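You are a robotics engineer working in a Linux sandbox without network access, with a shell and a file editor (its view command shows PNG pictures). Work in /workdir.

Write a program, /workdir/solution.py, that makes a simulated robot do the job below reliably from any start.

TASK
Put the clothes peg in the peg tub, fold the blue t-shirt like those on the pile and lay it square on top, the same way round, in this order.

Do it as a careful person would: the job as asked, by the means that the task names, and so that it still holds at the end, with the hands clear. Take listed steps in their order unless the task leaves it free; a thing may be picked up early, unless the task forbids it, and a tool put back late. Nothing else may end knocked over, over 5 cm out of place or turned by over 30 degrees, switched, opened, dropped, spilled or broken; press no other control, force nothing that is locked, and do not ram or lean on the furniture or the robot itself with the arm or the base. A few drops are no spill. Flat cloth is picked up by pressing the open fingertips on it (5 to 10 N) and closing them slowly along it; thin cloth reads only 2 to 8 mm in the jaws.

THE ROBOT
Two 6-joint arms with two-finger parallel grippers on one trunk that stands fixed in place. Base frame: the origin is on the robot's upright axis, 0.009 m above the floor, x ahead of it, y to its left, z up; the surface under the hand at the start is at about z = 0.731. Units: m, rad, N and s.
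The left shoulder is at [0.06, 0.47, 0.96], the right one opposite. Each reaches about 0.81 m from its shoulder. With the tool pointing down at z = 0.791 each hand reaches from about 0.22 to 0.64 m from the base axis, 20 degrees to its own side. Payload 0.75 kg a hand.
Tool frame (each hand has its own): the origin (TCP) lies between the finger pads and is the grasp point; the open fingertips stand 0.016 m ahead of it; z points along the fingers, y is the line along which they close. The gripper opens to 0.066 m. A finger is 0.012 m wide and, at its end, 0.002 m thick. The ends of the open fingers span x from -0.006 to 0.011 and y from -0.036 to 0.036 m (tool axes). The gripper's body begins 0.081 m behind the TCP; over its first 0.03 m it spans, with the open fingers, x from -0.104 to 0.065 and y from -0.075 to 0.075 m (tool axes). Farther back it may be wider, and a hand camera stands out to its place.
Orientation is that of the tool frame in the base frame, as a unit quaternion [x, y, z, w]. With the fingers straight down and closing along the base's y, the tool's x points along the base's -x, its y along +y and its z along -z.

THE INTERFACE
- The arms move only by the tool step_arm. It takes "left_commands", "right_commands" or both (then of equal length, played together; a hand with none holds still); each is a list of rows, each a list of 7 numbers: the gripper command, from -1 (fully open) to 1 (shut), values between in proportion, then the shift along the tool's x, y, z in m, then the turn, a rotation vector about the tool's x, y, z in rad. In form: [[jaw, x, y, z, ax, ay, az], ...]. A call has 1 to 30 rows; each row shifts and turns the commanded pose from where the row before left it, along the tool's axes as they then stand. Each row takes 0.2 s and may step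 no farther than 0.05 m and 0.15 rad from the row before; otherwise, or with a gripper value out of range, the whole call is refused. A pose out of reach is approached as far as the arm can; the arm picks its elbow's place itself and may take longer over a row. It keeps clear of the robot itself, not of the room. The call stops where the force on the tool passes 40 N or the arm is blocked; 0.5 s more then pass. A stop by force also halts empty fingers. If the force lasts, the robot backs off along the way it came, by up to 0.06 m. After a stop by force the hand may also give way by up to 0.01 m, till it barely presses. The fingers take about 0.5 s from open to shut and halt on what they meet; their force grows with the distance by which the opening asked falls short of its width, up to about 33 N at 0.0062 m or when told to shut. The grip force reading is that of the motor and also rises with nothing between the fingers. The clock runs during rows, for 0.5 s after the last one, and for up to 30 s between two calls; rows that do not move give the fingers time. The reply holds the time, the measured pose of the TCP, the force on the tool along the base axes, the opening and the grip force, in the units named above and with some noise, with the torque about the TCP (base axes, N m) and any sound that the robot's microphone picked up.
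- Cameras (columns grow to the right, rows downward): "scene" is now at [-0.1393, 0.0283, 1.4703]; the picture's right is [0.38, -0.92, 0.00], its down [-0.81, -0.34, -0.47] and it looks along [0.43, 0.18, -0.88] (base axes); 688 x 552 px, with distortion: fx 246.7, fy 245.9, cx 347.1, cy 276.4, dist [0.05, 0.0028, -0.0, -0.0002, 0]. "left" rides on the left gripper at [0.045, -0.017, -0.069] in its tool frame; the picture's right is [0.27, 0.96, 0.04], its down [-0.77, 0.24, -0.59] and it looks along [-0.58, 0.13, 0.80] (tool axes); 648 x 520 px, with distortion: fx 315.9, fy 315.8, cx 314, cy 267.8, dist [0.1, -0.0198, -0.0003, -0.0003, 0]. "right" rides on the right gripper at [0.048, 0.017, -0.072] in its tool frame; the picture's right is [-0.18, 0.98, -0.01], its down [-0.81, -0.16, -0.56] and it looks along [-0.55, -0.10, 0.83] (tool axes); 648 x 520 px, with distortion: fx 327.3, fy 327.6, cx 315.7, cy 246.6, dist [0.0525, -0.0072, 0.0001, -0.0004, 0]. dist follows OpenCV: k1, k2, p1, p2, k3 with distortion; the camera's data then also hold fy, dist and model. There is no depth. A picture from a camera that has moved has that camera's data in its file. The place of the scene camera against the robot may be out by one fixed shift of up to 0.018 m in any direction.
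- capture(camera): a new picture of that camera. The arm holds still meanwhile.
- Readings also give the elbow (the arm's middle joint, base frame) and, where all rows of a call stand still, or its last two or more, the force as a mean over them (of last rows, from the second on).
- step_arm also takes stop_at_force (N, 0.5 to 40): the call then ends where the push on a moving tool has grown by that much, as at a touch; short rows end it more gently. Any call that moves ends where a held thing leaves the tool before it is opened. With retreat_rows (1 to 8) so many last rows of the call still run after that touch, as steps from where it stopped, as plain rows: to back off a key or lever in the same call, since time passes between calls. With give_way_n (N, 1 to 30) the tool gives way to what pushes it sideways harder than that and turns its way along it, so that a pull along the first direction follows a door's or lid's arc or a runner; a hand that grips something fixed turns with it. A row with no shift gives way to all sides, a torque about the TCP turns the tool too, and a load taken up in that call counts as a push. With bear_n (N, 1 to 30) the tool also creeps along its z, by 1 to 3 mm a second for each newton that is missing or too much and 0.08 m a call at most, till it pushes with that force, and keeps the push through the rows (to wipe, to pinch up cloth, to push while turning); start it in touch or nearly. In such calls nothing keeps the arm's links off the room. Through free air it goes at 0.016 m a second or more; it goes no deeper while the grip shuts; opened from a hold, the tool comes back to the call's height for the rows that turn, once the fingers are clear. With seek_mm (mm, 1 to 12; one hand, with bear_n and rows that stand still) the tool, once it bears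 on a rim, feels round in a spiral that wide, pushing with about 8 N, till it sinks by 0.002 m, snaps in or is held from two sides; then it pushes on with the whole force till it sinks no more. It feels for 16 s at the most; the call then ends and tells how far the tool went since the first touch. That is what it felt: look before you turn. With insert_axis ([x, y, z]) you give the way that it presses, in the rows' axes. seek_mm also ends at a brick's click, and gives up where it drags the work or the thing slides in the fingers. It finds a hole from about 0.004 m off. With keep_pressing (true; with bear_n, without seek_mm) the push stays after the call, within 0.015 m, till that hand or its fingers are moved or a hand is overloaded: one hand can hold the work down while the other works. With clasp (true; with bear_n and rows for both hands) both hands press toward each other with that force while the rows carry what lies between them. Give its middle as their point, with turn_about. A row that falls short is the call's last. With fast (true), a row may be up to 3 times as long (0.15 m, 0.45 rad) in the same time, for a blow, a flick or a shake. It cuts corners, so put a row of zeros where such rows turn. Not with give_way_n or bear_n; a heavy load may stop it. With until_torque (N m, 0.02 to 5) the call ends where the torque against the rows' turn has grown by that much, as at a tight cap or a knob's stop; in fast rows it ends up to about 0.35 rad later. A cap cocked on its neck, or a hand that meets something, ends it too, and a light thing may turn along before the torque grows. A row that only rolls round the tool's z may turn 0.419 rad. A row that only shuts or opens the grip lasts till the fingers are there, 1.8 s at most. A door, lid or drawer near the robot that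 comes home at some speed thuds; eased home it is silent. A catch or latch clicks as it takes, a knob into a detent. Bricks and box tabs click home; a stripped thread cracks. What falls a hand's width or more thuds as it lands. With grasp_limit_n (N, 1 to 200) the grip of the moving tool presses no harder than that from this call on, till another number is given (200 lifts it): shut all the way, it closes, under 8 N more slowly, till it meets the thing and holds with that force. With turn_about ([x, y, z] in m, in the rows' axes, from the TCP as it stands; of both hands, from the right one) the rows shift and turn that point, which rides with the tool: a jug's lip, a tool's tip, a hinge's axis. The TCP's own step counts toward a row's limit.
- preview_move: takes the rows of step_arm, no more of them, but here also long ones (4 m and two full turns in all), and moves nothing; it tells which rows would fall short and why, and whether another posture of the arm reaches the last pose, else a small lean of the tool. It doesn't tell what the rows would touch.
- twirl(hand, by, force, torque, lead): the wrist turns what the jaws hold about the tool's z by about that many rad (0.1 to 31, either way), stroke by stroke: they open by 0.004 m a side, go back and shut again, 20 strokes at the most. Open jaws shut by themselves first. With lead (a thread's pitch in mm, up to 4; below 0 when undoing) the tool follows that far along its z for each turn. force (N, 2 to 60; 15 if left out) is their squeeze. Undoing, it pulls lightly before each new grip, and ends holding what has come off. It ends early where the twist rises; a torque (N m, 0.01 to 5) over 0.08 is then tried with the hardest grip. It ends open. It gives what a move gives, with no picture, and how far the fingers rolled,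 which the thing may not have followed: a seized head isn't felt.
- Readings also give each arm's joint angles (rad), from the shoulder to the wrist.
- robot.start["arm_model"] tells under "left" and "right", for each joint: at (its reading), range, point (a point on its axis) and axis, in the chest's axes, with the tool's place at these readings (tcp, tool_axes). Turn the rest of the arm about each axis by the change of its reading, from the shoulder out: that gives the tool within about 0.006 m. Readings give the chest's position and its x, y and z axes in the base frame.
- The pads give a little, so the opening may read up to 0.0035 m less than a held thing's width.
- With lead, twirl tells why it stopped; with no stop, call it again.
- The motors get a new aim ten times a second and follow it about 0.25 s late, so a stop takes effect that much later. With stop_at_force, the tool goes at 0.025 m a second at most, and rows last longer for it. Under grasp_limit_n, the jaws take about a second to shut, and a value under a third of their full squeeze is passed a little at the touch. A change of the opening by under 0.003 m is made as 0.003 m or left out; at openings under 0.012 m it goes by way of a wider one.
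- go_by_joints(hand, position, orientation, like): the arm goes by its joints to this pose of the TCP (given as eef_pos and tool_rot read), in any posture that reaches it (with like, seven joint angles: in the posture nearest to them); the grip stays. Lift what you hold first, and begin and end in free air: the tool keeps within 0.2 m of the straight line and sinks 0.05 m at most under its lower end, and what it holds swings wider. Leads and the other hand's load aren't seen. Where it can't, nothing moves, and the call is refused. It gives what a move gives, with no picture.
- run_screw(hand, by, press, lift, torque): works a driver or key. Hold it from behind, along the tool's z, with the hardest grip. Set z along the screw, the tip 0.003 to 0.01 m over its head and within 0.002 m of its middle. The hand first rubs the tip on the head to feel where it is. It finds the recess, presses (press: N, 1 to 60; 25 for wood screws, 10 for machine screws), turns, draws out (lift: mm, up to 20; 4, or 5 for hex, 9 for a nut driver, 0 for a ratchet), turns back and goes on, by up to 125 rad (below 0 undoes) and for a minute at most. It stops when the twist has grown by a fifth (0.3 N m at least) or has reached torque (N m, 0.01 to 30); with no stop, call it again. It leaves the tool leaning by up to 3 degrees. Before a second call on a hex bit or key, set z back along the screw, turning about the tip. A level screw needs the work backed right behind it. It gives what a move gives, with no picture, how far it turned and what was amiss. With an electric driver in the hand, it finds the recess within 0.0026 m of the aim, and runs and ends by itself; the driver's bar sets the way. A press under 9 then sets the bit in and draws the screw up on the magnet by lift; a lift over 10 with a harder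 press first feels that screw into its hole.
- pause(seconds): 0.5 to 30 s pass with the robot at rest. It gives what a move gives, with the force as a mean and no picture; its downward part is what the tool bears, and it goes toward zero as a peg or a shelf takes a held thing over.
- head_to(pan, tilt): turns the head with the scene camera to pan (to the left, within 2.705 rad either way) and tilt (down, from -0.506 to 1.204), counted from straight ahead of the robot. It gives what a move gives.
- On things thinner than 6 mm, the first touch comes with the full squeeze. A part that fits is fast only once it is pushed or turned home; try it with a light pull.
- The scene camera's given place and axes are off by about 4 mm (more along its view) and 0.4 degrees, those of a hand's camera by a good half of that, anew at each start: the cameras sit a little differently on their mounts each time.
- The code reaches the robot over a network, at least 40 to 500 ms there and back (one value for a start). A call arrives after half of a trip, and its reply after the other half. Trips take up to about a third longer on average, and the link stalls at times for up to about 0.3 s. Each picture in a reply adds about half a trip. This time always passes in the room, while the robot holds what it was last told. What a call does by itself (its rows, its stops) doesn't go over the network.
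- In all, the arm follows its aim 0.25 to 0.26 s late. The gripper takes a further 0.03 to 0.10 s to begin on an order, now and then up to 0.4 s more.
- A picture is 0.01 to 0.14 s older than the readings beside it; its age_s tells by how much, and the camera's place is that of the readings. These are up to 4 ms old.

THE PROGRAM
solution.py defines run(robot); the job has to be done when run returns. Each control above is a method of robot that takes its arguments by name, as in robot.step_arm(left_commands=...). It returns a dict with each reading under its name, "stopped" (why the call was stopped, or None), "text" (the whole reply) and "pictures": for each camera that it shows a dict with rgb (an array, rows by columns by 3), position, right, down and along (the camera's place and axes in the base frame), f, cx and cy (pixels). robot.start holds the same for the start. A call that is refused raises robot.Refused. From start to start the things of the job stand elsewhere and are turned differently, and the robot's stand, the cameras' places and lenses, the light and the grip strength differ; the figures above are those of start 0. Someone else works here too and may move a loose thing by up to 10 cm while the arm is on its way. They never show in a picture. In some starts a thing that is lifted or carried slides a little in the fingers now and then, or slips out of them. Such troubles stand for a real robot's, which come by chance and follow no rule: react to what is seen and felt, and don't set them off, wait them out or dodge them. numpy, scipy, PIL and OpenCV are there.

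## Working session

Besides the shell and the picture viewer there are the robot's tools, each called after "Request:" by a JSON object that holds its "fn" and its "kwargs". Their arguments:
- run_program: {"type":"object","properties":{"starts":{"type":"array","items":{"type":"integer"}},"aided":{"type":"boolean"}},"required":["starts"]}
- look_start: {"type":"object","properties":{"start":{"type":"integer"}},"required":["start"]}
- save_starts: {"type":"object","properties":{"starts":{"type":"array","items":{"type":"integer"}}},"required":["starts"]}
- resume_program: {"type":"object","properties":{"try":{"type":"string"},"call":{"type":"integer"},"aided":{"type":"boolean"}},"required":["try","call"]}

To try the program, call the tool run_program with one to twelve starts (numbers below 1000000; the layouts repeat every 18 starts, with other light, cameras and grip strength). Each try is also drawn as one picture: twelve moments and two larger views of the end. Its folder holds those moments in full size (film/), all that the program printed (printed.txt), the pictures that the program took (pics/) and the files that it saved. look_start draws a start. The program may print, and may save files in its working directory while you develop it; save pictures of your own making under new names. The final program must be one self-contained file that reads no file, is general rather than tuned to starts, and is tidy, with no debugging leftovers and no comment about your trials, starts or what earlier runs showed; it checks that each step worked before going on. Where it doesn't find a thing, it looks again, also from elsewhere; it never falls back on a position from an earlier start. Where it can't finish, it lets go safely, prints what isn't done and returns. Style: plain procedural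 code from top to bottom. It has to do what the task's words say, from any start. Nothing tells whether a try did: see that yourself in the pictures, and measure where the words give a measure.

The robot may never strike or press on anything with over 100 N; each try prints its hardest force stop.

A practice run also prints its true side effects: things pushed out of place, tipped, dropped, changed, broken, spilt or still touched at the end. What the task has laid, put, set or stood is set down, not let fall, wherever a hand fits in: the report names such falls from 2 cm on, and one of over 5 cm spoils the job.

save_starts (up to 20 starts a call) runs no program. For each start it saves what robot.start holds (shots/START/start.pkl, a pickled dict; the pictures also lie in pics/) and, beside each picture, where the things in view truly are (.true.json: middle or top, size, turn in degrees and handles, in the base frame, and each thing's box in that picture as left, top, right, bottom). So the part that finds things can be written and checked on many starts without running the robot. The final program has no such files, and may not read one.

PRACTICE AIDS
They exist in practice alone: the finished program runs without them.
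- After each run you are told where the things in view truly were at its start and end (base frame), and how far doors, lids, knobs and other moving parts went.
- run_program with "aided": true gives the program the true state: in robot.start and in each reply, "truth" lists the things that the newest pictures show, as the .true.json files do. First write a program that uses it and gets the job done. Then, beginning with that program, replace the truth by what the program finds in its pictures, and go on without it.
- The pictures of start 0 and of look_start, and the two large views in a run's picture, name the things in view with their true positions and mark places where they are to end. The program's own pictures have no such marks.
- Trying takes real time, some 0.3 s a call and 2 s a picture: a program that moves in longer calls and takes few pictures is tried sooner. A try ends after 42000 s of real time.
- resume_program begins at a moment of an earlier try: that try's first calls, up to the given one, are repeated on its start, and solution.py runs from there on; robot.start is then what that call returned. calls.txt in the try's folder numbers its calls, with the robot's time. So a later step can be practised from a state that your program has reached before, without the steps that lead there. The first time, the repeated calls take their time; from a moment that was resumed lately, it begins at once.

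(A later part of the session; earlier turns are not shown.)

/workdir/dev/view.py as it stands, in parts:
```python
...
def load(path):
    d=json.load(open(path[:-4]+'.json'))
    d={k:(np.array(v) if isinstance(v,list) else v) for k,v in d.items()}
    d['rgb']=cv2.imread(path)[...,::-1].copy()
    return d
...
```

View /workdir/dev/t.png

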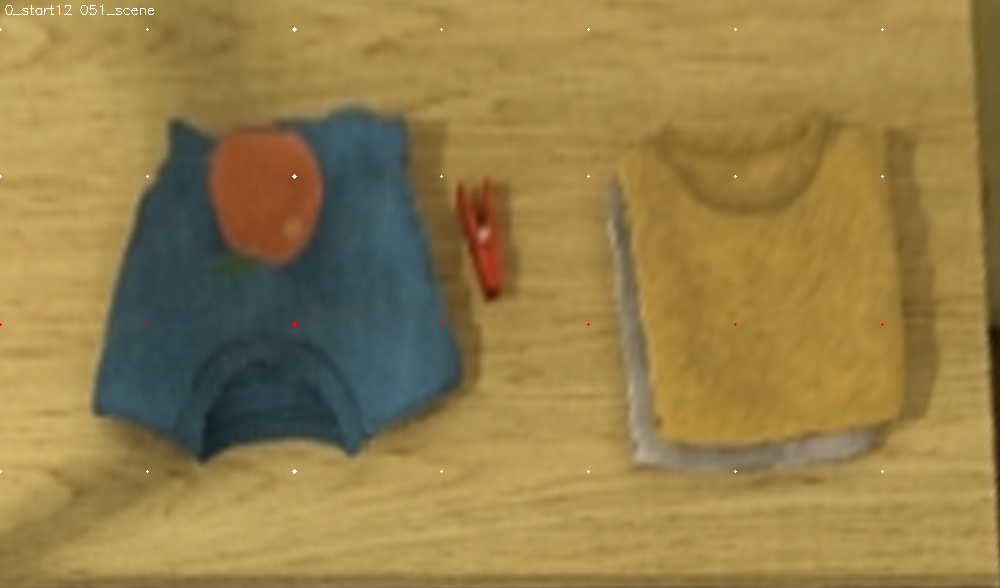

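```bash
cd /workdir && ls dev runs && cat dev/lib2.py
```

```text
dev:
kin.py
lib0.py
lib1.py
lib2.py
mk.py
ov.py
ov0.png
ov1.png
planH.py
planU.py
sag.py
stiff.py
t.png
view.py

runs:
002_start2
003_start2
004_start2
004_start24
004_start42
004_start6
005_start12
005_start2
005_start6
005_start7
006_start2
006_start6
007_start2
008_start12
008_start2
008_start6
008_start7
009_start12
009_start2
010_start12
import numpy as np, cv2, time, pickle
from scipy.spatial.transform import Rotation as Rot

HANDS = ('left', 'right')
S = {'log': []}
SH = {'left': np.array([0.06, 0.47, 0.96]), 'right': np.array([0.06, -0.47, 0.96])}
V = lambda *a: np.array(a, float)
UP = V(0, 0, 1)
UPPER, CRANK, FORE, TOOL = np.hypot(0.0595, 0.3), np.arctan2(0.0595, 0.3), 0.3, 0.1997
TIP = 0.016
FRICTION = V(0.004, 0.010, 0.010)
DOWN = Rot.from_quat([0, 1, 0, 0])
rad = np.radians

def log(*a):
    with open('log.txt', 'a') as f:
        print(*a, file=f)

def thing(name, r=None):
    return [t for t in (r or S['robot'].start)['truth'] if t['name'] == name][-1]

def jaw_of(w):
    return float(np.clip(1 - 2 * w / 0.066, -1, 1))

def pose(h):
    """fingertip middle and tool rotation"""
    r = S['r']; R = Rot.from_quat(r[h + '_tool_rot'])
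    return np.array(r[h + '_eef_pos']) + R.apply([0, 0, TIP]), R

def arm_angles(h, p, R):
    w = p - R.apply([0, 0, TOOL + TIP]) - SH[h]; d = np.linalg.norm(w)
    a = np.arccos(np.clip((UPPER**2 + d * d - FORE**2) / (2 * UPPER * d), -1, 1))
    b = np.arccos(np.clip((UPPER**2 + FORE**2 - d * d) / (2 * UPPER * FORE), -1, 1))
    return V(np.arctan2(w[1], w[0]), np.arctan2(np.hypot(w[0], w[1]), w[2]) - a, np.pi - b)

def stretch(h, p, R):
    return np.linalg.norm(p - R.apply([0, 0, TOOL + TIP]) - SH[h])

def command_for(h, p, R, slack, push=0.0):
    q = arm_angles(h, p, R)
    out, side = V(np.cos(q[0]), np.sin(q[0]), 0), V(-np.sin(q[0]), np.cos(q[0]), 0)
    re, rw = UPPER * np.sin(q[1]), FORE * np.sin(q[1] + q[2])
    elbow = SH[h] + re * out + UPPER * np.cos(q[1]) * UP
    wrist = p - R.apply([0, 0, TOOL + TIP])
    dq = FRICTION * slack - V(0, 0.048 * re + 0.04 * rw, 0.048 * rw)
    turns = [(wrist, np.cross(p - wrist, -push * UP) / 100),
             (elbow, side * (dq[2] + push * ((p - elbow) @ out) / 227)),
             (SH[h], side * (dq[1] + push * ((p - SH[h]) @ out) / 265) + UP * dq[0])]
    p = p - R.apply([0, 0, TIP])
    for pivot, turn in turns:
        T = Rot.from_rotvec(turn); p = pivot + T.apply(p - pivot); R = T * R
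    return p, R

def bearing(h, p):
    return np.degrees(np.arctan2(p[1] - SH[h][1], p[0] - SH[h][0]))

def least_lean(h, p, lean_dir=None, most=0.585):
    d = bearing(h, p) if lean_dir is None else lean_dir
    for lean in range(0, 90):
        if stretch(h, p, down(0, lean, d)) < most:
            return lean
    log('    ! cannot reach', h, p)
    return 75

def reach(h, p, yaw=None, lean=0):
    b = bearing(h, p)
    return down(b if yaw is None else yaw, max(lean, least_lean(h, p)), b)

def low(R, w):
    """height of the fingertips' middle over the surface that their lowest corner touches"""
    return -min(R.apply([x, y, 0])[2] for x in (-0.006, 0.011) for y in (-w / 2 - 0.002, w / 2 + 0.002))

def trim(hs, gain=1.0, rgain=0.3):
    for h in hs:
        p, R = pose(h); a, A = S['aim'][h]; c, C = S['cmd'][h]
        S['cmd'][h] = (c + gain * (p - a), Rot.from_rotvec((R * A.inv()).as_rotvec() * rgain) * C)

def press(force=7.0, **at):
    """at: hand -> surface point; hands hover above it already"""
    hs = list(at)
    tgt = {h: at[h] + UP * low(S['aim'][h][1], S['open'][h]) for h in hs}
    move('hover', quiet=True, **{h: [(tgt[h] + UP * 0.014,)] for h in hs})
    trim(hs)
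    for h in hs: S['push'][h] = force
    move('touch', quiet=True, n=2, **{h: [(tgt[h] + UP * 0.001,)] for h in hs})
    for i in range(5):
        todo = {}
        for h in hs:
            f = S['r'][h + '_ft_force'][2]; p = pose(h)[0]; a = S['aim'][h][0]
            if f < force * 0.7:
                todo[h] = [(a - UP * 0.0035,)]
            elif f > force * 1.5:
                todo[h] = [(V(a[0], a[1], a[2] + max(0.001, 0.7 * (p[2] - a[2]))),)]
        if not todo: break
        move('feel', quiet=True, **todo)
    show('press%d' % i, hs)

def unpress():
    S['push'] = {h: 0.0 for h in HANDS}

def init(robot, state=None):
    S['robot'] = robot; S['r'] = robot.start; S['t0'] = time.time()
    if state:
        S.update(pickle.loads(state)); return
    S['aim'] = {h: pose(h) for h in HANDS}
    S['slack'] = {h: np.zeros(3) for h in HANDS}
    S['cmd'] = {h: (command_for(h, *pose(h), 0)[0], DOWN) for h in HANDS}
    S['open'] = {h: 0.066 for h in HANDS}
    unpress()

def down(yaw=0.0, lean=0.0, lean_dir=0.0):
    """degrees; yaw 0 closes along y; the fingers point toward lean_dir"""
    yaw, lean, lean_dir = rad([yaw, lean, lean_dir])
    return Rot.from_rotvec(V(np.sin(lean_dir), -np.cos(lean_dir), 0) * lean) * Rot.from_euler('z', yaw) * DOWN

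def show(tag, hs):
    r = S['r']
    for h in hs:
        p, R = pose(h); c, C = S['aim'][h]
        log('%3d %-7s t%5.1f %s' % (S.get('calls', 0), tag, r['time_s'], h[0]), np.round(p * 1000).astype(int), 'e', np.round((p - c) * 1000).astype(int), '%.1f' % np.degrees((R * C.inv()).magnitude()), 'Fz', r[h + '_ft_force'][2], 'w %.1f' % (1000 * r[h + '_gripper_width']), 's%.3f' % stretch(h, c, C))
    for l in r['text'].split('\n'):
        if not l.startswith(('left_', 'right_', 'chest', 'head', 'time_s', 'left joints', 'right joints', 'stops so far')): log('    !', l)

def count():
    S['calls'] = S.get('calls', 0) + 1
    S['log'].append((S['calls'], pickle.dumps({k: v for k, v in S.items() if k not in ('log', 'robot', 'r', 't0')})))
    pickle.dump(dict(S['log']), open('state.pkl', 'wb'))

def move(tag='move', step=0.04, n=1, kw={}, quiet=False, **paths):
    """paths: hand -> list of (tip, R, opening); None keeps"""
    rows = {h: [] for h in paths}
    for k in range(len(next(iter(paths.values())))):
        legs = {}
        m = n
        for h in paths:
            p, R, w = (list(paths[h][k]) + [None, None])[:3]
            p0, R0 = S['aim'][h]
            p = p0 if p is None else np.array(p, float); R = R0 if R is None else R; w = S['open'][h] if w is None else w
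            rv = (R0.inv() * R).as_rotvec()
            legs[h] = (p0, R0, p - p0, rv, S['open'][h], w)
            m = int(max(m, np.ceil(np.linalg.norm(p - p0) / step), np.ceil(np.linalg.norm(rv) / 0.125)))
            S['open'][h] = w
        for i in range(1, m + 1):
            new = {}
            parts = 1
            for h, (p0, R0, d, rv, w0, w) in legs.items():
                aim = (p0 + d * i / m, R0 * Rot.from_rotvec(rv * i / m))
                S['slack'][h] = np.clip(S['slack'][h] + (arm_angles(h, *aim) - arm_angles(h, *S['aim'][h])) / 0.008, -1, 1)
                S['aim'][h] = aim
                new[h] = command_for(h, *aim, S['slack'][h], S['push'][h])
                c, C = S['cmd'][h]
                parts = int(max(parts, np.ceil(np.linalg.norm(new[h][0] - c) / 0.0495), np.ceil((C.inv() * new[h][1]).magnitude() / 0.149)))
            for h, (p0, R0, d, rv, w0, w) in legs.items():
                c, C = S['cmd'][h]; turn = (C.inv() * new[h][1]).as_rotvec() / parts
                for j in range(parts):
                    shift = (C * Rot.from_rotvec(turn * j)).inv().apply((new[h][0] - c) / parts)
                    rows[h].append([jaw_of(w0 + (w - w0) * i / m)] + shift.tolist() + turn.tolist())
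                S['cmd'][h] = new[h]
    N = len(next(iter(rows.values())))
    for i in range(0, N, 30):
        S['r'] = S['robot'].step_arm(**{h + '_commands': rows[h][i:i + 30] for h in rows}, **kw)
        count()
        if S['r']['stopped'] or 'out of reach' in S['r']['text']:
            show(tag + '*', paths)
            for h in paths:
                p, R = S['aim'][h] = pose(h)
                S['cmd'][h] = (p - R.apply([0, 0, TIP]), R) if 'now the measured' in S['r']['text'] else command_for(h, p, R, S['slack'][h], S['push'][h])
            return False
    if not quiet: show(tag, paths)
    return True

def snap(*cams):
    for c in cams:
        r = S['robot'].capture(camera=c); count()
    return r

def head(pan=0.0, tilt=0.95):
    S['r'] = S['robot'].head_to(pan=pan, tilt=tilt); count()

def shirt_log(r):
    t = [t for t in r['truth'] if t['name'] == 'blue t-shirt']
    if t:
        t = t[0]; mm = lambda a: np.round(np.array(a) * 1000).astype(int).tolist()
        log('   shirt c', mm(t['centre']), 'own', mm(t['own_corners']), 'neck', mm(t['neck']), 'top', t['top_z'], 'open', t['lies_open'], 'corners', mm(t['corners']))
        return t

def reachable(h, p, R):
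    return stretch(h, p, R) < 0.592 and arm_angles(h, p, R)[1] - CRANK < 1.165

def fit(h, p, R):
    b = rad(bearing(h, p)); ax = V(np.sin(b), -np.cos(b), 0)
    for a in np.arange(0, 1.4, 0.01):
        Q = Rot.from_rotvec(ax * a) * R
        if reachable(h, p, Q): return Q
    log('    ! cannot fit', h, p)
    return R

BODY = np.array([[x, y, -z - TIP] for x in (-0.03, 0.065) for y in (-0.075, 0.075) for z in (0.081, 0.12)] + [[-0.104, y, -z - TIP] for y in (-.03, .03) for z in (0.081, 0.12)])
def stand_gap(p, R):
    b = p + R.apply(BODY)
    return np.maximum(b[:, 0] - 0.17, b[:, 2] - 0.835).min()

def wrist_bend(h, p, R):
    q = arm_angles(h, p, R); a = q[1] + q[2]
    return np.degrees(np.arccos(np.clip(V(np.sin(a) * np.cos(q[0]), np.sin(a) * np.sin(q[0]), np.cos(a)) @ R.apply(UP), -1, 1)))

def pinch_pose(h, p, yaw, lean=0.0):
    best = None
    for dy in range(-60, 61, 5):
        for l in range(-40, 66, 5):
            c = abs(dy) + 0.3 * abs(l - lean) + max(0, abs(l) - 40)
            if best and c >= best[0]: continue
            R = down(yaw + dy, l, yaw + dy)
            if reachable(h, p, R) and stand_gap(p, R) > 0.02 and wrist_bend(h, p, R) > 14:
                best = (c, R, yaw + dy, l)
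    log('   pose', h, np.round(p, 3), best and best[2:])
    return best[1]

def grab(w=0.045, force=7.0, high=0.07, **at):
    """at: hand -> (point, R)"""
    move('over', quiet=True, **{h: [(p + UP * high, fit(h, p + UP * high, R), w), (p + UP * 0.035, fit(h, p + UP * .035, R))] for h, (p, R) in at.items()})
    press(force, **{h: at[h][0] for h in at})
    if S.get('handpics'): snap(*at)
    move('close', **{h: [(None, None, 0)] for h in at})
    unpress()

def carry(tag, step=0.03, **paths):
    return move(tag, step=step, **{h: [(p, fit(h, p, R)) for p, R in paths[h]] for h in paths})

def let_go(hs, w=0.03, away=None):
    move('letgo', quiet=True, **{h: [(None, None, w), (S['aim'][h][0] + UP * 0.07 + (away[h] if away else 0), fit(h, S['aim'][h][0] + UP * 0.07 + (away[h] if away else 0), S['aim'][h][1]))] for h in hs})

PARK = {'left': (V(0.36, 0.50, 0.98), down(0)), 'right': (V(0.36, -0.52, 0.98), down(0))}
def park(hs=HANDS):
    move('park', quiet=True, step=0.047, **{h: [(V(*S['aim'][h][0][:2] * 0.75 + PARK[h][0][:2] * 0.25, 0.93), fit(h, V(*S['aim'][h][0][:2] * 0.75 + PARK[h][0][:2] * 0.25, 0.93), S['aim'][h][1])), PARK[h]] for h in hs})
```

```bash
cd /workdir && cat dev/planU.py dev/planH.py dev/mk.py dev/view.py dev/ov.py dev/kin.py
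```

```text
def tuck(P, v, side, near, far, inward, outward, H=0.17):
    a, b = P(0.415, side * 0.095), P(0.025, side * 0.095)
    A, B = pinch_pose(near, a, 0), pinch_pose(far, b, 0)
    grab(**{near: (a, A), far: (b, B)})
    o = v * side; e = (b - a) / np.linalg.norm(b - a) * 0.002
    up = [(-0.1 * inward, 0.04), (-0.5 * inward, 0.7 * H), (-inward, H)]
    carry('lift', **{near: [(a - e + o * s + UP * z, A) for s, z in up], far: [(b + e + o * s + UP * z, B) for s, z in up]})
    snap('scene')
    T = inward + outward
    dn = [(-inward + 0.4 * T, 0.65 * H), (-inward + 0.8 * T, 0.28 * H), (outward, 0.012)]
    carry('lay', **{near: [(a - e + o * s + UP * z, A) for s, z in dn], far: [(b + e + o * s + UP * (z + .004), B) for s, z in dn]})
    snap('scene')
    let_go(HANDS)
    park()
    return shirt_log(snap('scene'))

def run(robot):
    init(robot); head()
    zt=S['zt']=thing('clothes peg')['foot_top_z'][0]
    t=thing('blue t-shirt')
    c=np.array(t['own_corners']); hem=(c[0]+c[1])/2; hem[2]=zt
    u=np.array(t['neck'])-hem; u[2]=0; u/=np.linalg.norm(u); v=np.cross(u,UP)
    P=lambda a,b: hem+u*a+v*b
    park()
    out=0.06
    t=tuck(P,v,-1,'left','right',0.12,out)
    n=np.array(t['neck']); n[2]=zt; hem=n-u*0.435
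    t=tuck(P,v,1,'right','left',0.14,0.0)
    n=np.array(t['neck']); n[2]=zt; hem=n-u*0.435
    a,b=P(0.222,0.08),P(0.222,-0.08)
    A,B=pinch_pose('left',a,-90,35),pinch_pose('right',b,90,35)
    grab(left=(a,A),right=(b,B))
    up=[(0,0.05),(0.05,0.25)]
    carry('lift',left=[(a+u*s+UP*z,A) for s,z in up],right=[(b+u*s+UP*z,B) for s,z in up])
    snap('scene')
    dn=[(0.17,0.25),(0.13,0.2),(0.03,0.1),(-0.06,0.02)]
    carry('lay',left=[(a+u*s+UP*z,A) for s,z in dn],right=[(b+u*s+UP*z,B) for s,z in dn])
    snap('scene')
    let_go(HANDS); park()
    shirt_log(snap('scene'))
def run(robot):
    init(robot,STATE); zt=S['zt']; u=V(-1,0,0)
    a,b=V(.425,.075,zt),V(.428,-.065,zt)
    A,B=pinch_pose('left',a,-90,35),pinch_pose('right',b,90,35)
    S['handpics']=1
    grab(left=(a,A),right=(b,B))
    up=[(0,0.05),(0.05,0.25)]
    carry('lift',left=[(a+u*s+UP*z,A) for s,z in up],right=[(b+u*s+UP*z,B) for s,z in up])
    shirt_log(snap('scene','right'))
    dn=[(0.17,0.25),(0.13,0.2),(0.03,0.1),(-0.08,0.025)]
    carry('lay',left=[(a+u*s+UP*z,A) for s,z in dn],right=[(b+u*s+UP*z,B) for s,z in dn])
    snap('scene','right')
    let_go(HANDS); snap('right'); park()
    shirt_log(snap('scene'))
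"""mk.py PLAN [RUN CALL]: lib2 + plan (+ embedded state) -> solution.py"""
import sys,pickle
s=open('dev/lib2.py').read()
st=pickle.load(open(sys.argv[2]+'/state.pkl','rb'))[int(sys.argv[3])] if len(sys.argv)>2 else None
open('solution.py','w').write(s+'\nSTATE=%r\n'%st+open(sys.argv[1]).read())
"""usage: view.py RUNDIR [names...]  -> dev/t.png ; scene pics are drawn top-down (x up, y left), hand pics as they are"""
import sys, json, glob, os, numpy as np, cv2
sys.path.insert(0,'/workdir/dev')
from ov import ortho, project
def load(path):
    d=json.load(open(path[:-4]+'.json'))
    d={k:(np.array(v) if isinstance(v,list) else v) for k,v in d.items()}
    d['rgb']=cv2.imread(path)[...,::-1].copy()
    return d
def tile(path,W,raw=False,z=float(os.environ.get("Z",0.738)),box=(0.15,0.75,-0.52,0.43)):
    p=load(path); H=int(W*(box[1]-box[0])/(box[3]-box[2]))
    if 'scene' in path and not raw:
        res=(box[3]-box[2])/W
        im=ortho(p,z,box[0],box[1],box[2],box[3],res)
        im=cv2.resize(im,(W,H))
        for x in np.arange(0.2,0.8,0.1):
            for y in np.arange(-0.6,0.61,0.1):
                cv2.circle(im,(int(round((box[3]-y)/res)),int(round((box[1]-x)/res))),2 if abs(y)<1e-6 else 1,(255,255,255) if abs(x-0.4)>1e-6 else (255,0,0),-1)
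    elif 'scene' in path:
        uv=project(p,np.array([[0.42,-0.03,0.82]]))[0]
        w=290;h=int(w*H/W); M=np.array([[W/w,0,W/2-uv[0]*W/w],[0,W/w,H/2-uv[1]*W/w]])
        im=cv2.warpAffine(p['rgb'],M,(W,H),flags=cv2.INTER_CUBIC)
    else:
        im=np.zeros((H,W,3),np.uint8); w=int(H*648/520); im[:,:min(w,W)]=cv2.resize(p['rgb'][::-1,::-1],(w,H),interpolation=cv2.INTER_AREA)[:,:W]
    cv2.putText(im,path.split('/')[-3][-9:]+' '+os.path.basename(path)[:-4],(4,14),0,0.45,(255,255,255),1)
    return im
def grid(ims,cols,out='/workdir/dev/t.png'):
    while len(ims)%cols: ims.append(np.zeros_like(ims[0]))
    cv2.imwrite(out,np.vstack([np.hstack(ims[i:i+cols]) for i in range(0,len(ims),cols)])[...,::-1])
if __name__=='__main__':
    a=sys.argv[1:]; W=int(os.environ.get('W',520)); cols=int(os.environ.get('C',3))
    box=eval(os.environ.get('B','(0.15,0.75,-0.52,0.43)'))
    ims=[]; run=None
    for i,x in enumerate(a):
        if os.path.isdir(x):
            run=x
            if i+1==len(a) or os.path.isdir(a[i+1]):
                ims+=[tile(f,W,bool(os.environ.get('RAW')),box=box) for f in sorted(glob.glob(run+'/pics/*_'+os.environ.get('K','*')+'.png')) if '000_' not in f]
        elif x.startswith('-'):
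            ims.append(tile(sorted(glob.glob(run+'/pics/*_scene.png'))[int(x)],W,box=box))
        else:
            ims.append(tile(glob.glob(run+'/pics/%03d_*.png'%int(x.rstrip('r')))[0],W,x.endswith('r'),box=box))
    grid(ims,cols)
import pickle, json, numpy as np, cv2, sys
def project(pic, P):
    P=np.asarray(P,float)-pic['position']
    x=P@pic['right']; y=P@pic['down']; z=P@pic['along']
    z=np.maximum(z,1e-6)
    x=x/z;y=y/z
    k1,k2,p1,p2,k3=pic['dist']
    r2=x*x+y*y
    r2c=np.minimum(r2,4)
    g=1+k1*r2c+k2*r2c**2
    xd=x*g+2*p1*x*y+p2*(r2+2*x*x); yd=y*g+p1*(r2+2*y*y)+2*p2*x*y
    return np.stack([xd*pic['f']+pic['cx'], yd*pic['fy']+pic['cy']],-1)
def ortho(pic,z=0.731,x0=0.1,x1=0.8,y0=-0.6,y1=0.6,res=0.002):
    xs=np.arange(x1,x0,-res); ys=np.arange(y1,y0,-res)
    X,Y=np.meshgrid(xs,ys,indexing='ij')
    uv=project(pic,np.stack([X,Y,np.full_like(X,z)],-1)).astype(np.float32)
    return cv2.remap(pic['rgb'],uv[...,0],uv[...,1],cv2.INTER_CUBIC)
if __name__=='__main__':
    ims=[]
    for s in range(20):
        d=pickle.load(open(f'shots/{s}/start.pkl','rb'))
        t=json.load(open(f'shots/{s}/pics/000_scene.true.json'))
        print('---',s,d['left_eef_pos'],d['right_eef_pos'],d['pictures']['scene']['position'], d['text'].split('\n')[-1], d['arm_model']['left']['point'][1])
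        for th in t['things']:
            if any(k in th['name'] for k in['peg','shirt']):
                print('  ',{k:v for k,v in th.items() if k not in('box',)})
            else: print('      ',th['name'],th.get('centre'),th.get('size'))
        im=ortho(d['pictures']['scene'])
        cv2.putText(im,str(s),(5,25),0,0.8,(255,255,255),2)
        ims.append(im)
    for k in range(2):
        g=np.vstack([np.hstack(ims[9*k+3*i:9*k+3*i+3]) for i in range(3)])
        cv2.imwrite(f'dev/ov{k}.png',g[...,::-1])
import numpy as np
from scipy.spatial.transform import Rotation as Rot
SH = {'left': np.array([0.06, 0.47, 0.96]), 'right': np.array([0.06, -0.47, 0.96])}
U=np.hypot(0.0595,0.3); A0=np.arctan2(0.0595,0.3); F=0.3; T=0.1997
def fk(h,q):
    R=Rot.from_euler('z',q[0]); p=SH[h].copy()
    R=R*Rot.from_euler('y',q[1]); p=p+R.apply([0.0595,0,0.3]); e=p
    R=R*Rot.from_euler('y',q[2]-np.pi/2); p=p+R.apply([F,0,0]); w=p
    R=R*Rot.from_euler('XYX',q[3:]); p=p+R.apply([T,0,0])
    return p,R*Rot.from_euler('y',np.pi/2),e,w
def ik(h,p,R):
    w=p-R.apply([0,0,T])-SH[h]; d=np.linalg.norm(w)
    q0=np.arctan2(w[1],w[0]); el=np.arctan2(np.hypot(w[0],w[1]),w[2])
    a=np.arccos(np.clip((U*U+d*d-F*F)/(2*U*d),-1,1)); b=np.arccos(np.clip((U*U+F*F-d*d)/(2*U*F),-1,1))
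    q1=el-a-A0; q2=np.pi-b+A0
    Rw=(Rot.from_euler('z',q0)*Rot.from_euler('y',q1+q2-np.pi/2)).inv()*R*Rot.from_euler('y',-np.pi/2)
    return np.r_[q0,q1,q2,Rw.as_euler('XYX')]
def joints(h,r):
    q=np.delete(np.array(r[h+'_joint angles']),2)
    return q*np.array([-1,1,1,-1,1,-1]) if h=='left' else q
```

View /workdir/start0/pics/000_scene.png

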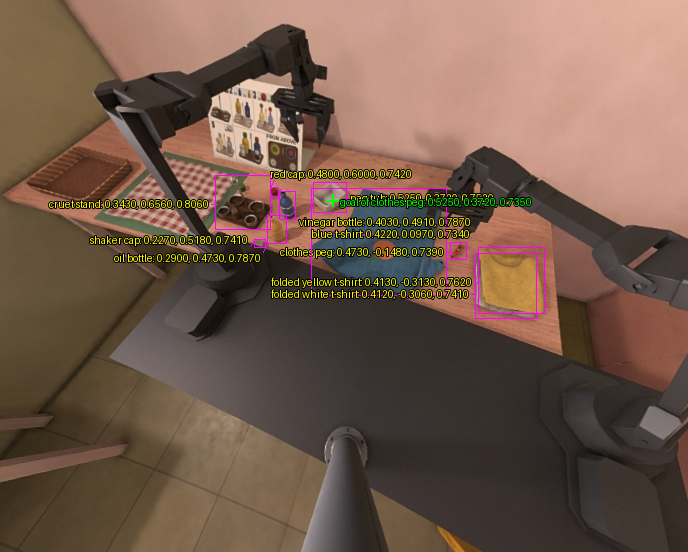

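```bash
cd /workdir && W=520 C=3 K=scene python3 dev/view.py runs/009_start12 runs/010_start12 && cat runs/009_start12/log.txt | cut -c1-200 | head -70; cat runs/010_start12/log.txt | cut -c1-250; python3 -c "
import json
for s in (2,12):
    t=json.load(open(f'shots/{s}/pics/000_scene.true.json'))
    for th in t['things']:
        if 'shirt' in th['name'] or 'peg' in th['name']: print(th)
    print({k:v for k,v in t.items() if k!='things'})
"
```

```text
   pose left [ 0.232 -0.039  0.738] (0, -15)
   pose right [ 0.622 -0.021  0.738] (15, 45)
  5 press0  t 10.0 l [231 -35 740] e [-1  4  0] 0.9 Fz 9.7 w 46.4 s0.558
  5 press0  t 10.0 r [618 -17 746] e [-4  3 -1] 0.8 Fz 8.1 w 45.2 s0.586
  6 close   t 11.7 l [231 -37 739] e [-1  2 -1] 0.7 Fz 10.1 w 2.3 s0.558
  6 close   t 11.7 r [618 -17 746] e [-3  3 -1] 0.8 Fz 7.9 w 3.4 s0.586
    ! cannot fit right [0.61784605 0.09938696 0.908     ]
  7 lift*   t 13.9 l [229  39 873] e [  4 -41 -35] 0.8 Fz -0.8 w 2.3 s0.474
  7 lift*   t 13.9 r [618  56 878] e [  0 -44 -30] 14.1 Fz 0.4 w 3.0 s0.678
    ! right hand out of reach, approached as far as the arm can: row 8 (row 8: joint 2 at its end (1 is at the shoulder); short by 0.005 m and 0.035 rad)
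  9 lay     t 16.1 l [232 -99 754] e [-1  0  4] 0.1 Fz 1.4 w 2.3 s0.586
  9 lay     t 16.1 r [622 -74 748] e [-5  6 -6] 1.0 Fz 4.3 w 3.0 s0.549
   shirt c [416, 13, 742] own [[643, -28, 740], [638, 161, 740], [288, 227, 741], [303, -13, 739]] neck [221, -30, 740] top 0.757 open 0.79 corners [[248, -130, 739], [645, -94, 748], [638, 161, 740],
   pose right [0.236 0.066 0.738] (0, -15)
   pose left [0.626 0.084 0.738] (0, 40)
 18 press2  t 28.5 r [236  60 735] e [ 0 -6 -6] 2.3 Fz 7.4 w 45.6 s0.584
 18 press2  t 28.5 l [625  82 747] e [-1 -2 -1] 0.8 Fz 7.8 w 45.2 s0.578
 19 close   t 34.0 r [236  60 734] e [-1 -5 -6] 2.1 Fz 7.9 w 3.0 s0.584
 19 close   t 34.0 l [626  83 746] e [ 0 -2 -2] 0.6 Fz 5.9 w 4.9 s0.578
    ! cannot fit left [ 0.63466436 -0.05551073  0.908     ]
 20 lift*   t 36.1 r [241 -24 874] e [  0  51 -34] 1.7 Fz -0.6 w 3.0 s0.487
 20 lift*   t 36.1 l [631  -3 876] e [ -4  53 -32] 14.5 Fz 0.4 w 3.0 s0.692
    ! left hand out of reach, approached as far as the arm can: row 7 (row 7: joint 2 at its end (1 is at the shoulder); short by 0.011 m and 0.052 rad)
 22 lay     t 38.1 r [234  67 755] e [0 1 5] 0.9 Fz -0.1 w 3.0 s0.583
 22 lay     t 38.1 l [625  87 748] e [-3  3 -6] 1.1 Fz 7.2 w 3.0 s0.579
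   shirt c [414, 3, 746] own [[638, -23, 740], [630, 49, 740], [299, 34, 739], [305, 1, 739]] neck [220, 8, 740] top 0.765 open 0.52 corners [[239, -98, 748], [638, -78, 748], [638, 92, 751], [224, 88
   pose left [0.429 0.098 0.738] (-90, 35)
   pose right [ 0.437 -0.062  0.738] (90, 35)
 32 press3  t 51.0 l [427 104 742] e [-2  6 -6] 2.7 Fz 9.5 w 44.1 s0.446
 32 press3  t 51.0 r [438 -62 743] e [ 1  0 -3] 0.3 Fz 9.0 w 45.2 s0.473
 33 close   t 56.6 l [430 103 743] e [ 1  5 -5] 2.2 Fz 1.2 w 0.0 s0.446
 33 close   t 56.6 r [438 -60 743] e [ 1  2 -3] 0.2 Fz 6.0 w 8.0 s0.473
 34 lift    t 59.0 l [384  92 988] e [ 4 -4  0] 1.4 Fz -1.2 w 0.0 s0.454
 34 lift    t 59.0 r [388 -62 985] e [ 1  3 -3] 0.7 Fz -1.6 w 7.6 s0.478
 36 lay     t 63.2 l [493 101 757] e [ 4  0 -1] 1.4 Fz 1.3 w 0.0 s0.495
 36 lay     t 63.2 r [499 -56 759] e [3 3 1] 0.8 Fz 0.9 w 7.6 s0.523
   shirt c [381, -46, 758] own [[336, -78, 745], [398, 5, 740], [277, 17, 739], [351, -47, 759]] neck [296, -63, 742] top 0.797 open 0.23 corners [[274, -117, 749], [513, -76, 758], [449, 5, 752], [23
   pose left [0.425 0.075 0.738] (-90, 35)
   pose right [ 0.428 -0.065  0.738] (90, 35)
 28 press0  t 48.3 l [425  78 743] e [ 0  3 -2] 2.0 Fz 9.9 w 45.2 s0.456
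 28 press0  t 48.3 r [429 -66 743] e [ 1 -1 -2] 0.4 Fz 10.2 w 45.2 s0.465
 31 close   t 54.0 l [424  74 743] e [-1 -1 -2] 2.1 Fz 11.9 w 2.3 s0.456
 31 close   t 54.0 r [429 -63 743] e [ 1  2 -2] 0.2 Fz 6.7 w 7.2 s0.465
 32 lift    t 56.4 l [385  72 986] e [10 -3 -2] 1.4 Fz -1.3 w 2.3 s0.463
 32 lift    t 56.4 r [381 -62 987] e [ 3  3 -1] 0.5 Fz -1.5 w 6.8 s0.471
   shirt c [384, 2, 893] own [[390, -58, 784], [415, 78, 786], [401, 22, 810], [383, -23, 839]] neck [369, 4, 791] top 1.006 open 0.12 corners [[421, -88, 794], [443, 80, 785], [341, 121, 825], [334, -94, 829]]
 35 lay     t 60.5 l [507  77 759] e [ 2  2 -4] 1.4 Fz 0.4 w 2.3 s0.522
 35 lay     t 60.5 r [512 -64 765] e [4 1 2] 0.6 Fz 0.9 w 6.8 s0.529
   shirt c [429, 6, 753] own [[341, -62, 743], [354, 84, 740], [362, 31, 744], [373, -30, 751]] neck [326, 7, 740] top 0.778 open 0.3 corners [[361, -122, 745], [525, -82, 752], [528, 77, 766], [342, 134, 749]]
{'name': 'clothes peg', 'centre': [0.546, -0.133, 0.743], 'size': [0.079, 0.022, 0.016], 'yaw': 3.0, 'tilt': 0, 'foot_top_z': [0.735, 0.751], 'box': [452, 276, 461, 299]}
{'name': 'peg tub', 'top': [0.541, 0.366, 0.739], 'size': [0.076, 0.104], 'yaw': -102.0}
{'name': 'blue t-shirt', 'centre': [0.438, 0.065, 0.737], 'corners': [[0.328, -0.189, 0.738], [0.673, -0.096, 0.737], [0.666, 0.236, 0.737], [0.318, 0.315, 0.738]], 'top_z': 0.742, 'own_corners': [[0.673, -0.096, 0.737], [0.666, 0.236, 0.737], [0.318, 0.315, 0.738], [0.328, -0.189, 0.738]], 'lies_open': 1.0, 'neck': [0.235, 0.061, 0.737], 'box': [295, 234, 473, 368]}
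{'name': 'peg tub', 'centre': [0.541, 0.366, 0.754], 'size': [0.09, 0.119, 0.037], 'yaw': -102.0, 'tilt': 0, 'foot_top_z': [0.735, 0.772], 'box': [290, 229, 329, 261]}
{'name': 'folded yellow t-shirt', 'centre': [0.37, -0.349, 0.766], 'size': [0.189, 0.229, 0.021], 'yaw': -97.0, 'tilt': 0, 'foot_top_z': [0.756, 0.776], 'box': [500, 317, 589, 419]}
{'name': 'folded white t-shirt', 'centre': [0.368, -0.352, 0.745], 'size': [0.189, 0.229, 0.021], 'yaw': -100.0, 'tilt': 0, 'foot_top_z': [0.732, 0.757], 'box': [492, 322, 575, 422]}
{'time_s': 0.0}
{'name': 'clothes peg', 'centre': [0.462, -0.138, 0.746], 'size': [0.077, 0.022, 0.016], 'yaw': 12.0, 'tilt': 0, 'foot_top_z': [0.738, 0.754], 'box': [401, 213, 411, 233]}
{'name': 'peg tub', 'top': [0.472, 0.372, 0.742], 'size': [0.078, 0.095], 'yaw': -57.0}
{'name': 'blue t-shirt', 'centre': [0.41, 0.064, 0.74], 'corners': [[0.308, -0.193, 0.741], [0.65, -0.091, 0.74], [0.634, 0.242, 0.74], [0.284, 0.311, 0.741]], 'top_z': 0.746, 'own_corners': [[0.65, -0.091, 0.74], [0.634, 0.242, 0.74], [0.284, 0.311, 0.741], [0.308, -0.193, 0.741]], 'lies_open': 1.0, 'neck': [0.208, 0.055, 0.74], 'box': [265, 181, 427, 284]}
{'name': 'peg tub', 'centre': [0.472, 0.372, 0.759], 'size': [0.092, 0.109, 0.041], 'yaw': -57.0, 'tilt': 0, 'foot_top_z': [0.738, 0.779], 'box': [243, 190, 279, 224]}
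{'name': 'folded yellow t-shirt', 'centre': [0.421, -0.323, 0.769], 'size': [0.189, 0.229, 0.021], 'yaw': -84.0, 'tilt': 0, 'foot_top_z': [0.759, 0.78], 'box': [433, 206, 503, 263]}
{'name': 'folded white t-shirt', 'centre': [0.421, -0.318, 0.748], 'size': [0.189, 0.229, 0.021], 'yaw': -87.0, 'tilt': 0, 'foot_top_z': [0.736, 0.76], 'box': [432, 215, 497, 268]}
{'time_s': 0.0}
```

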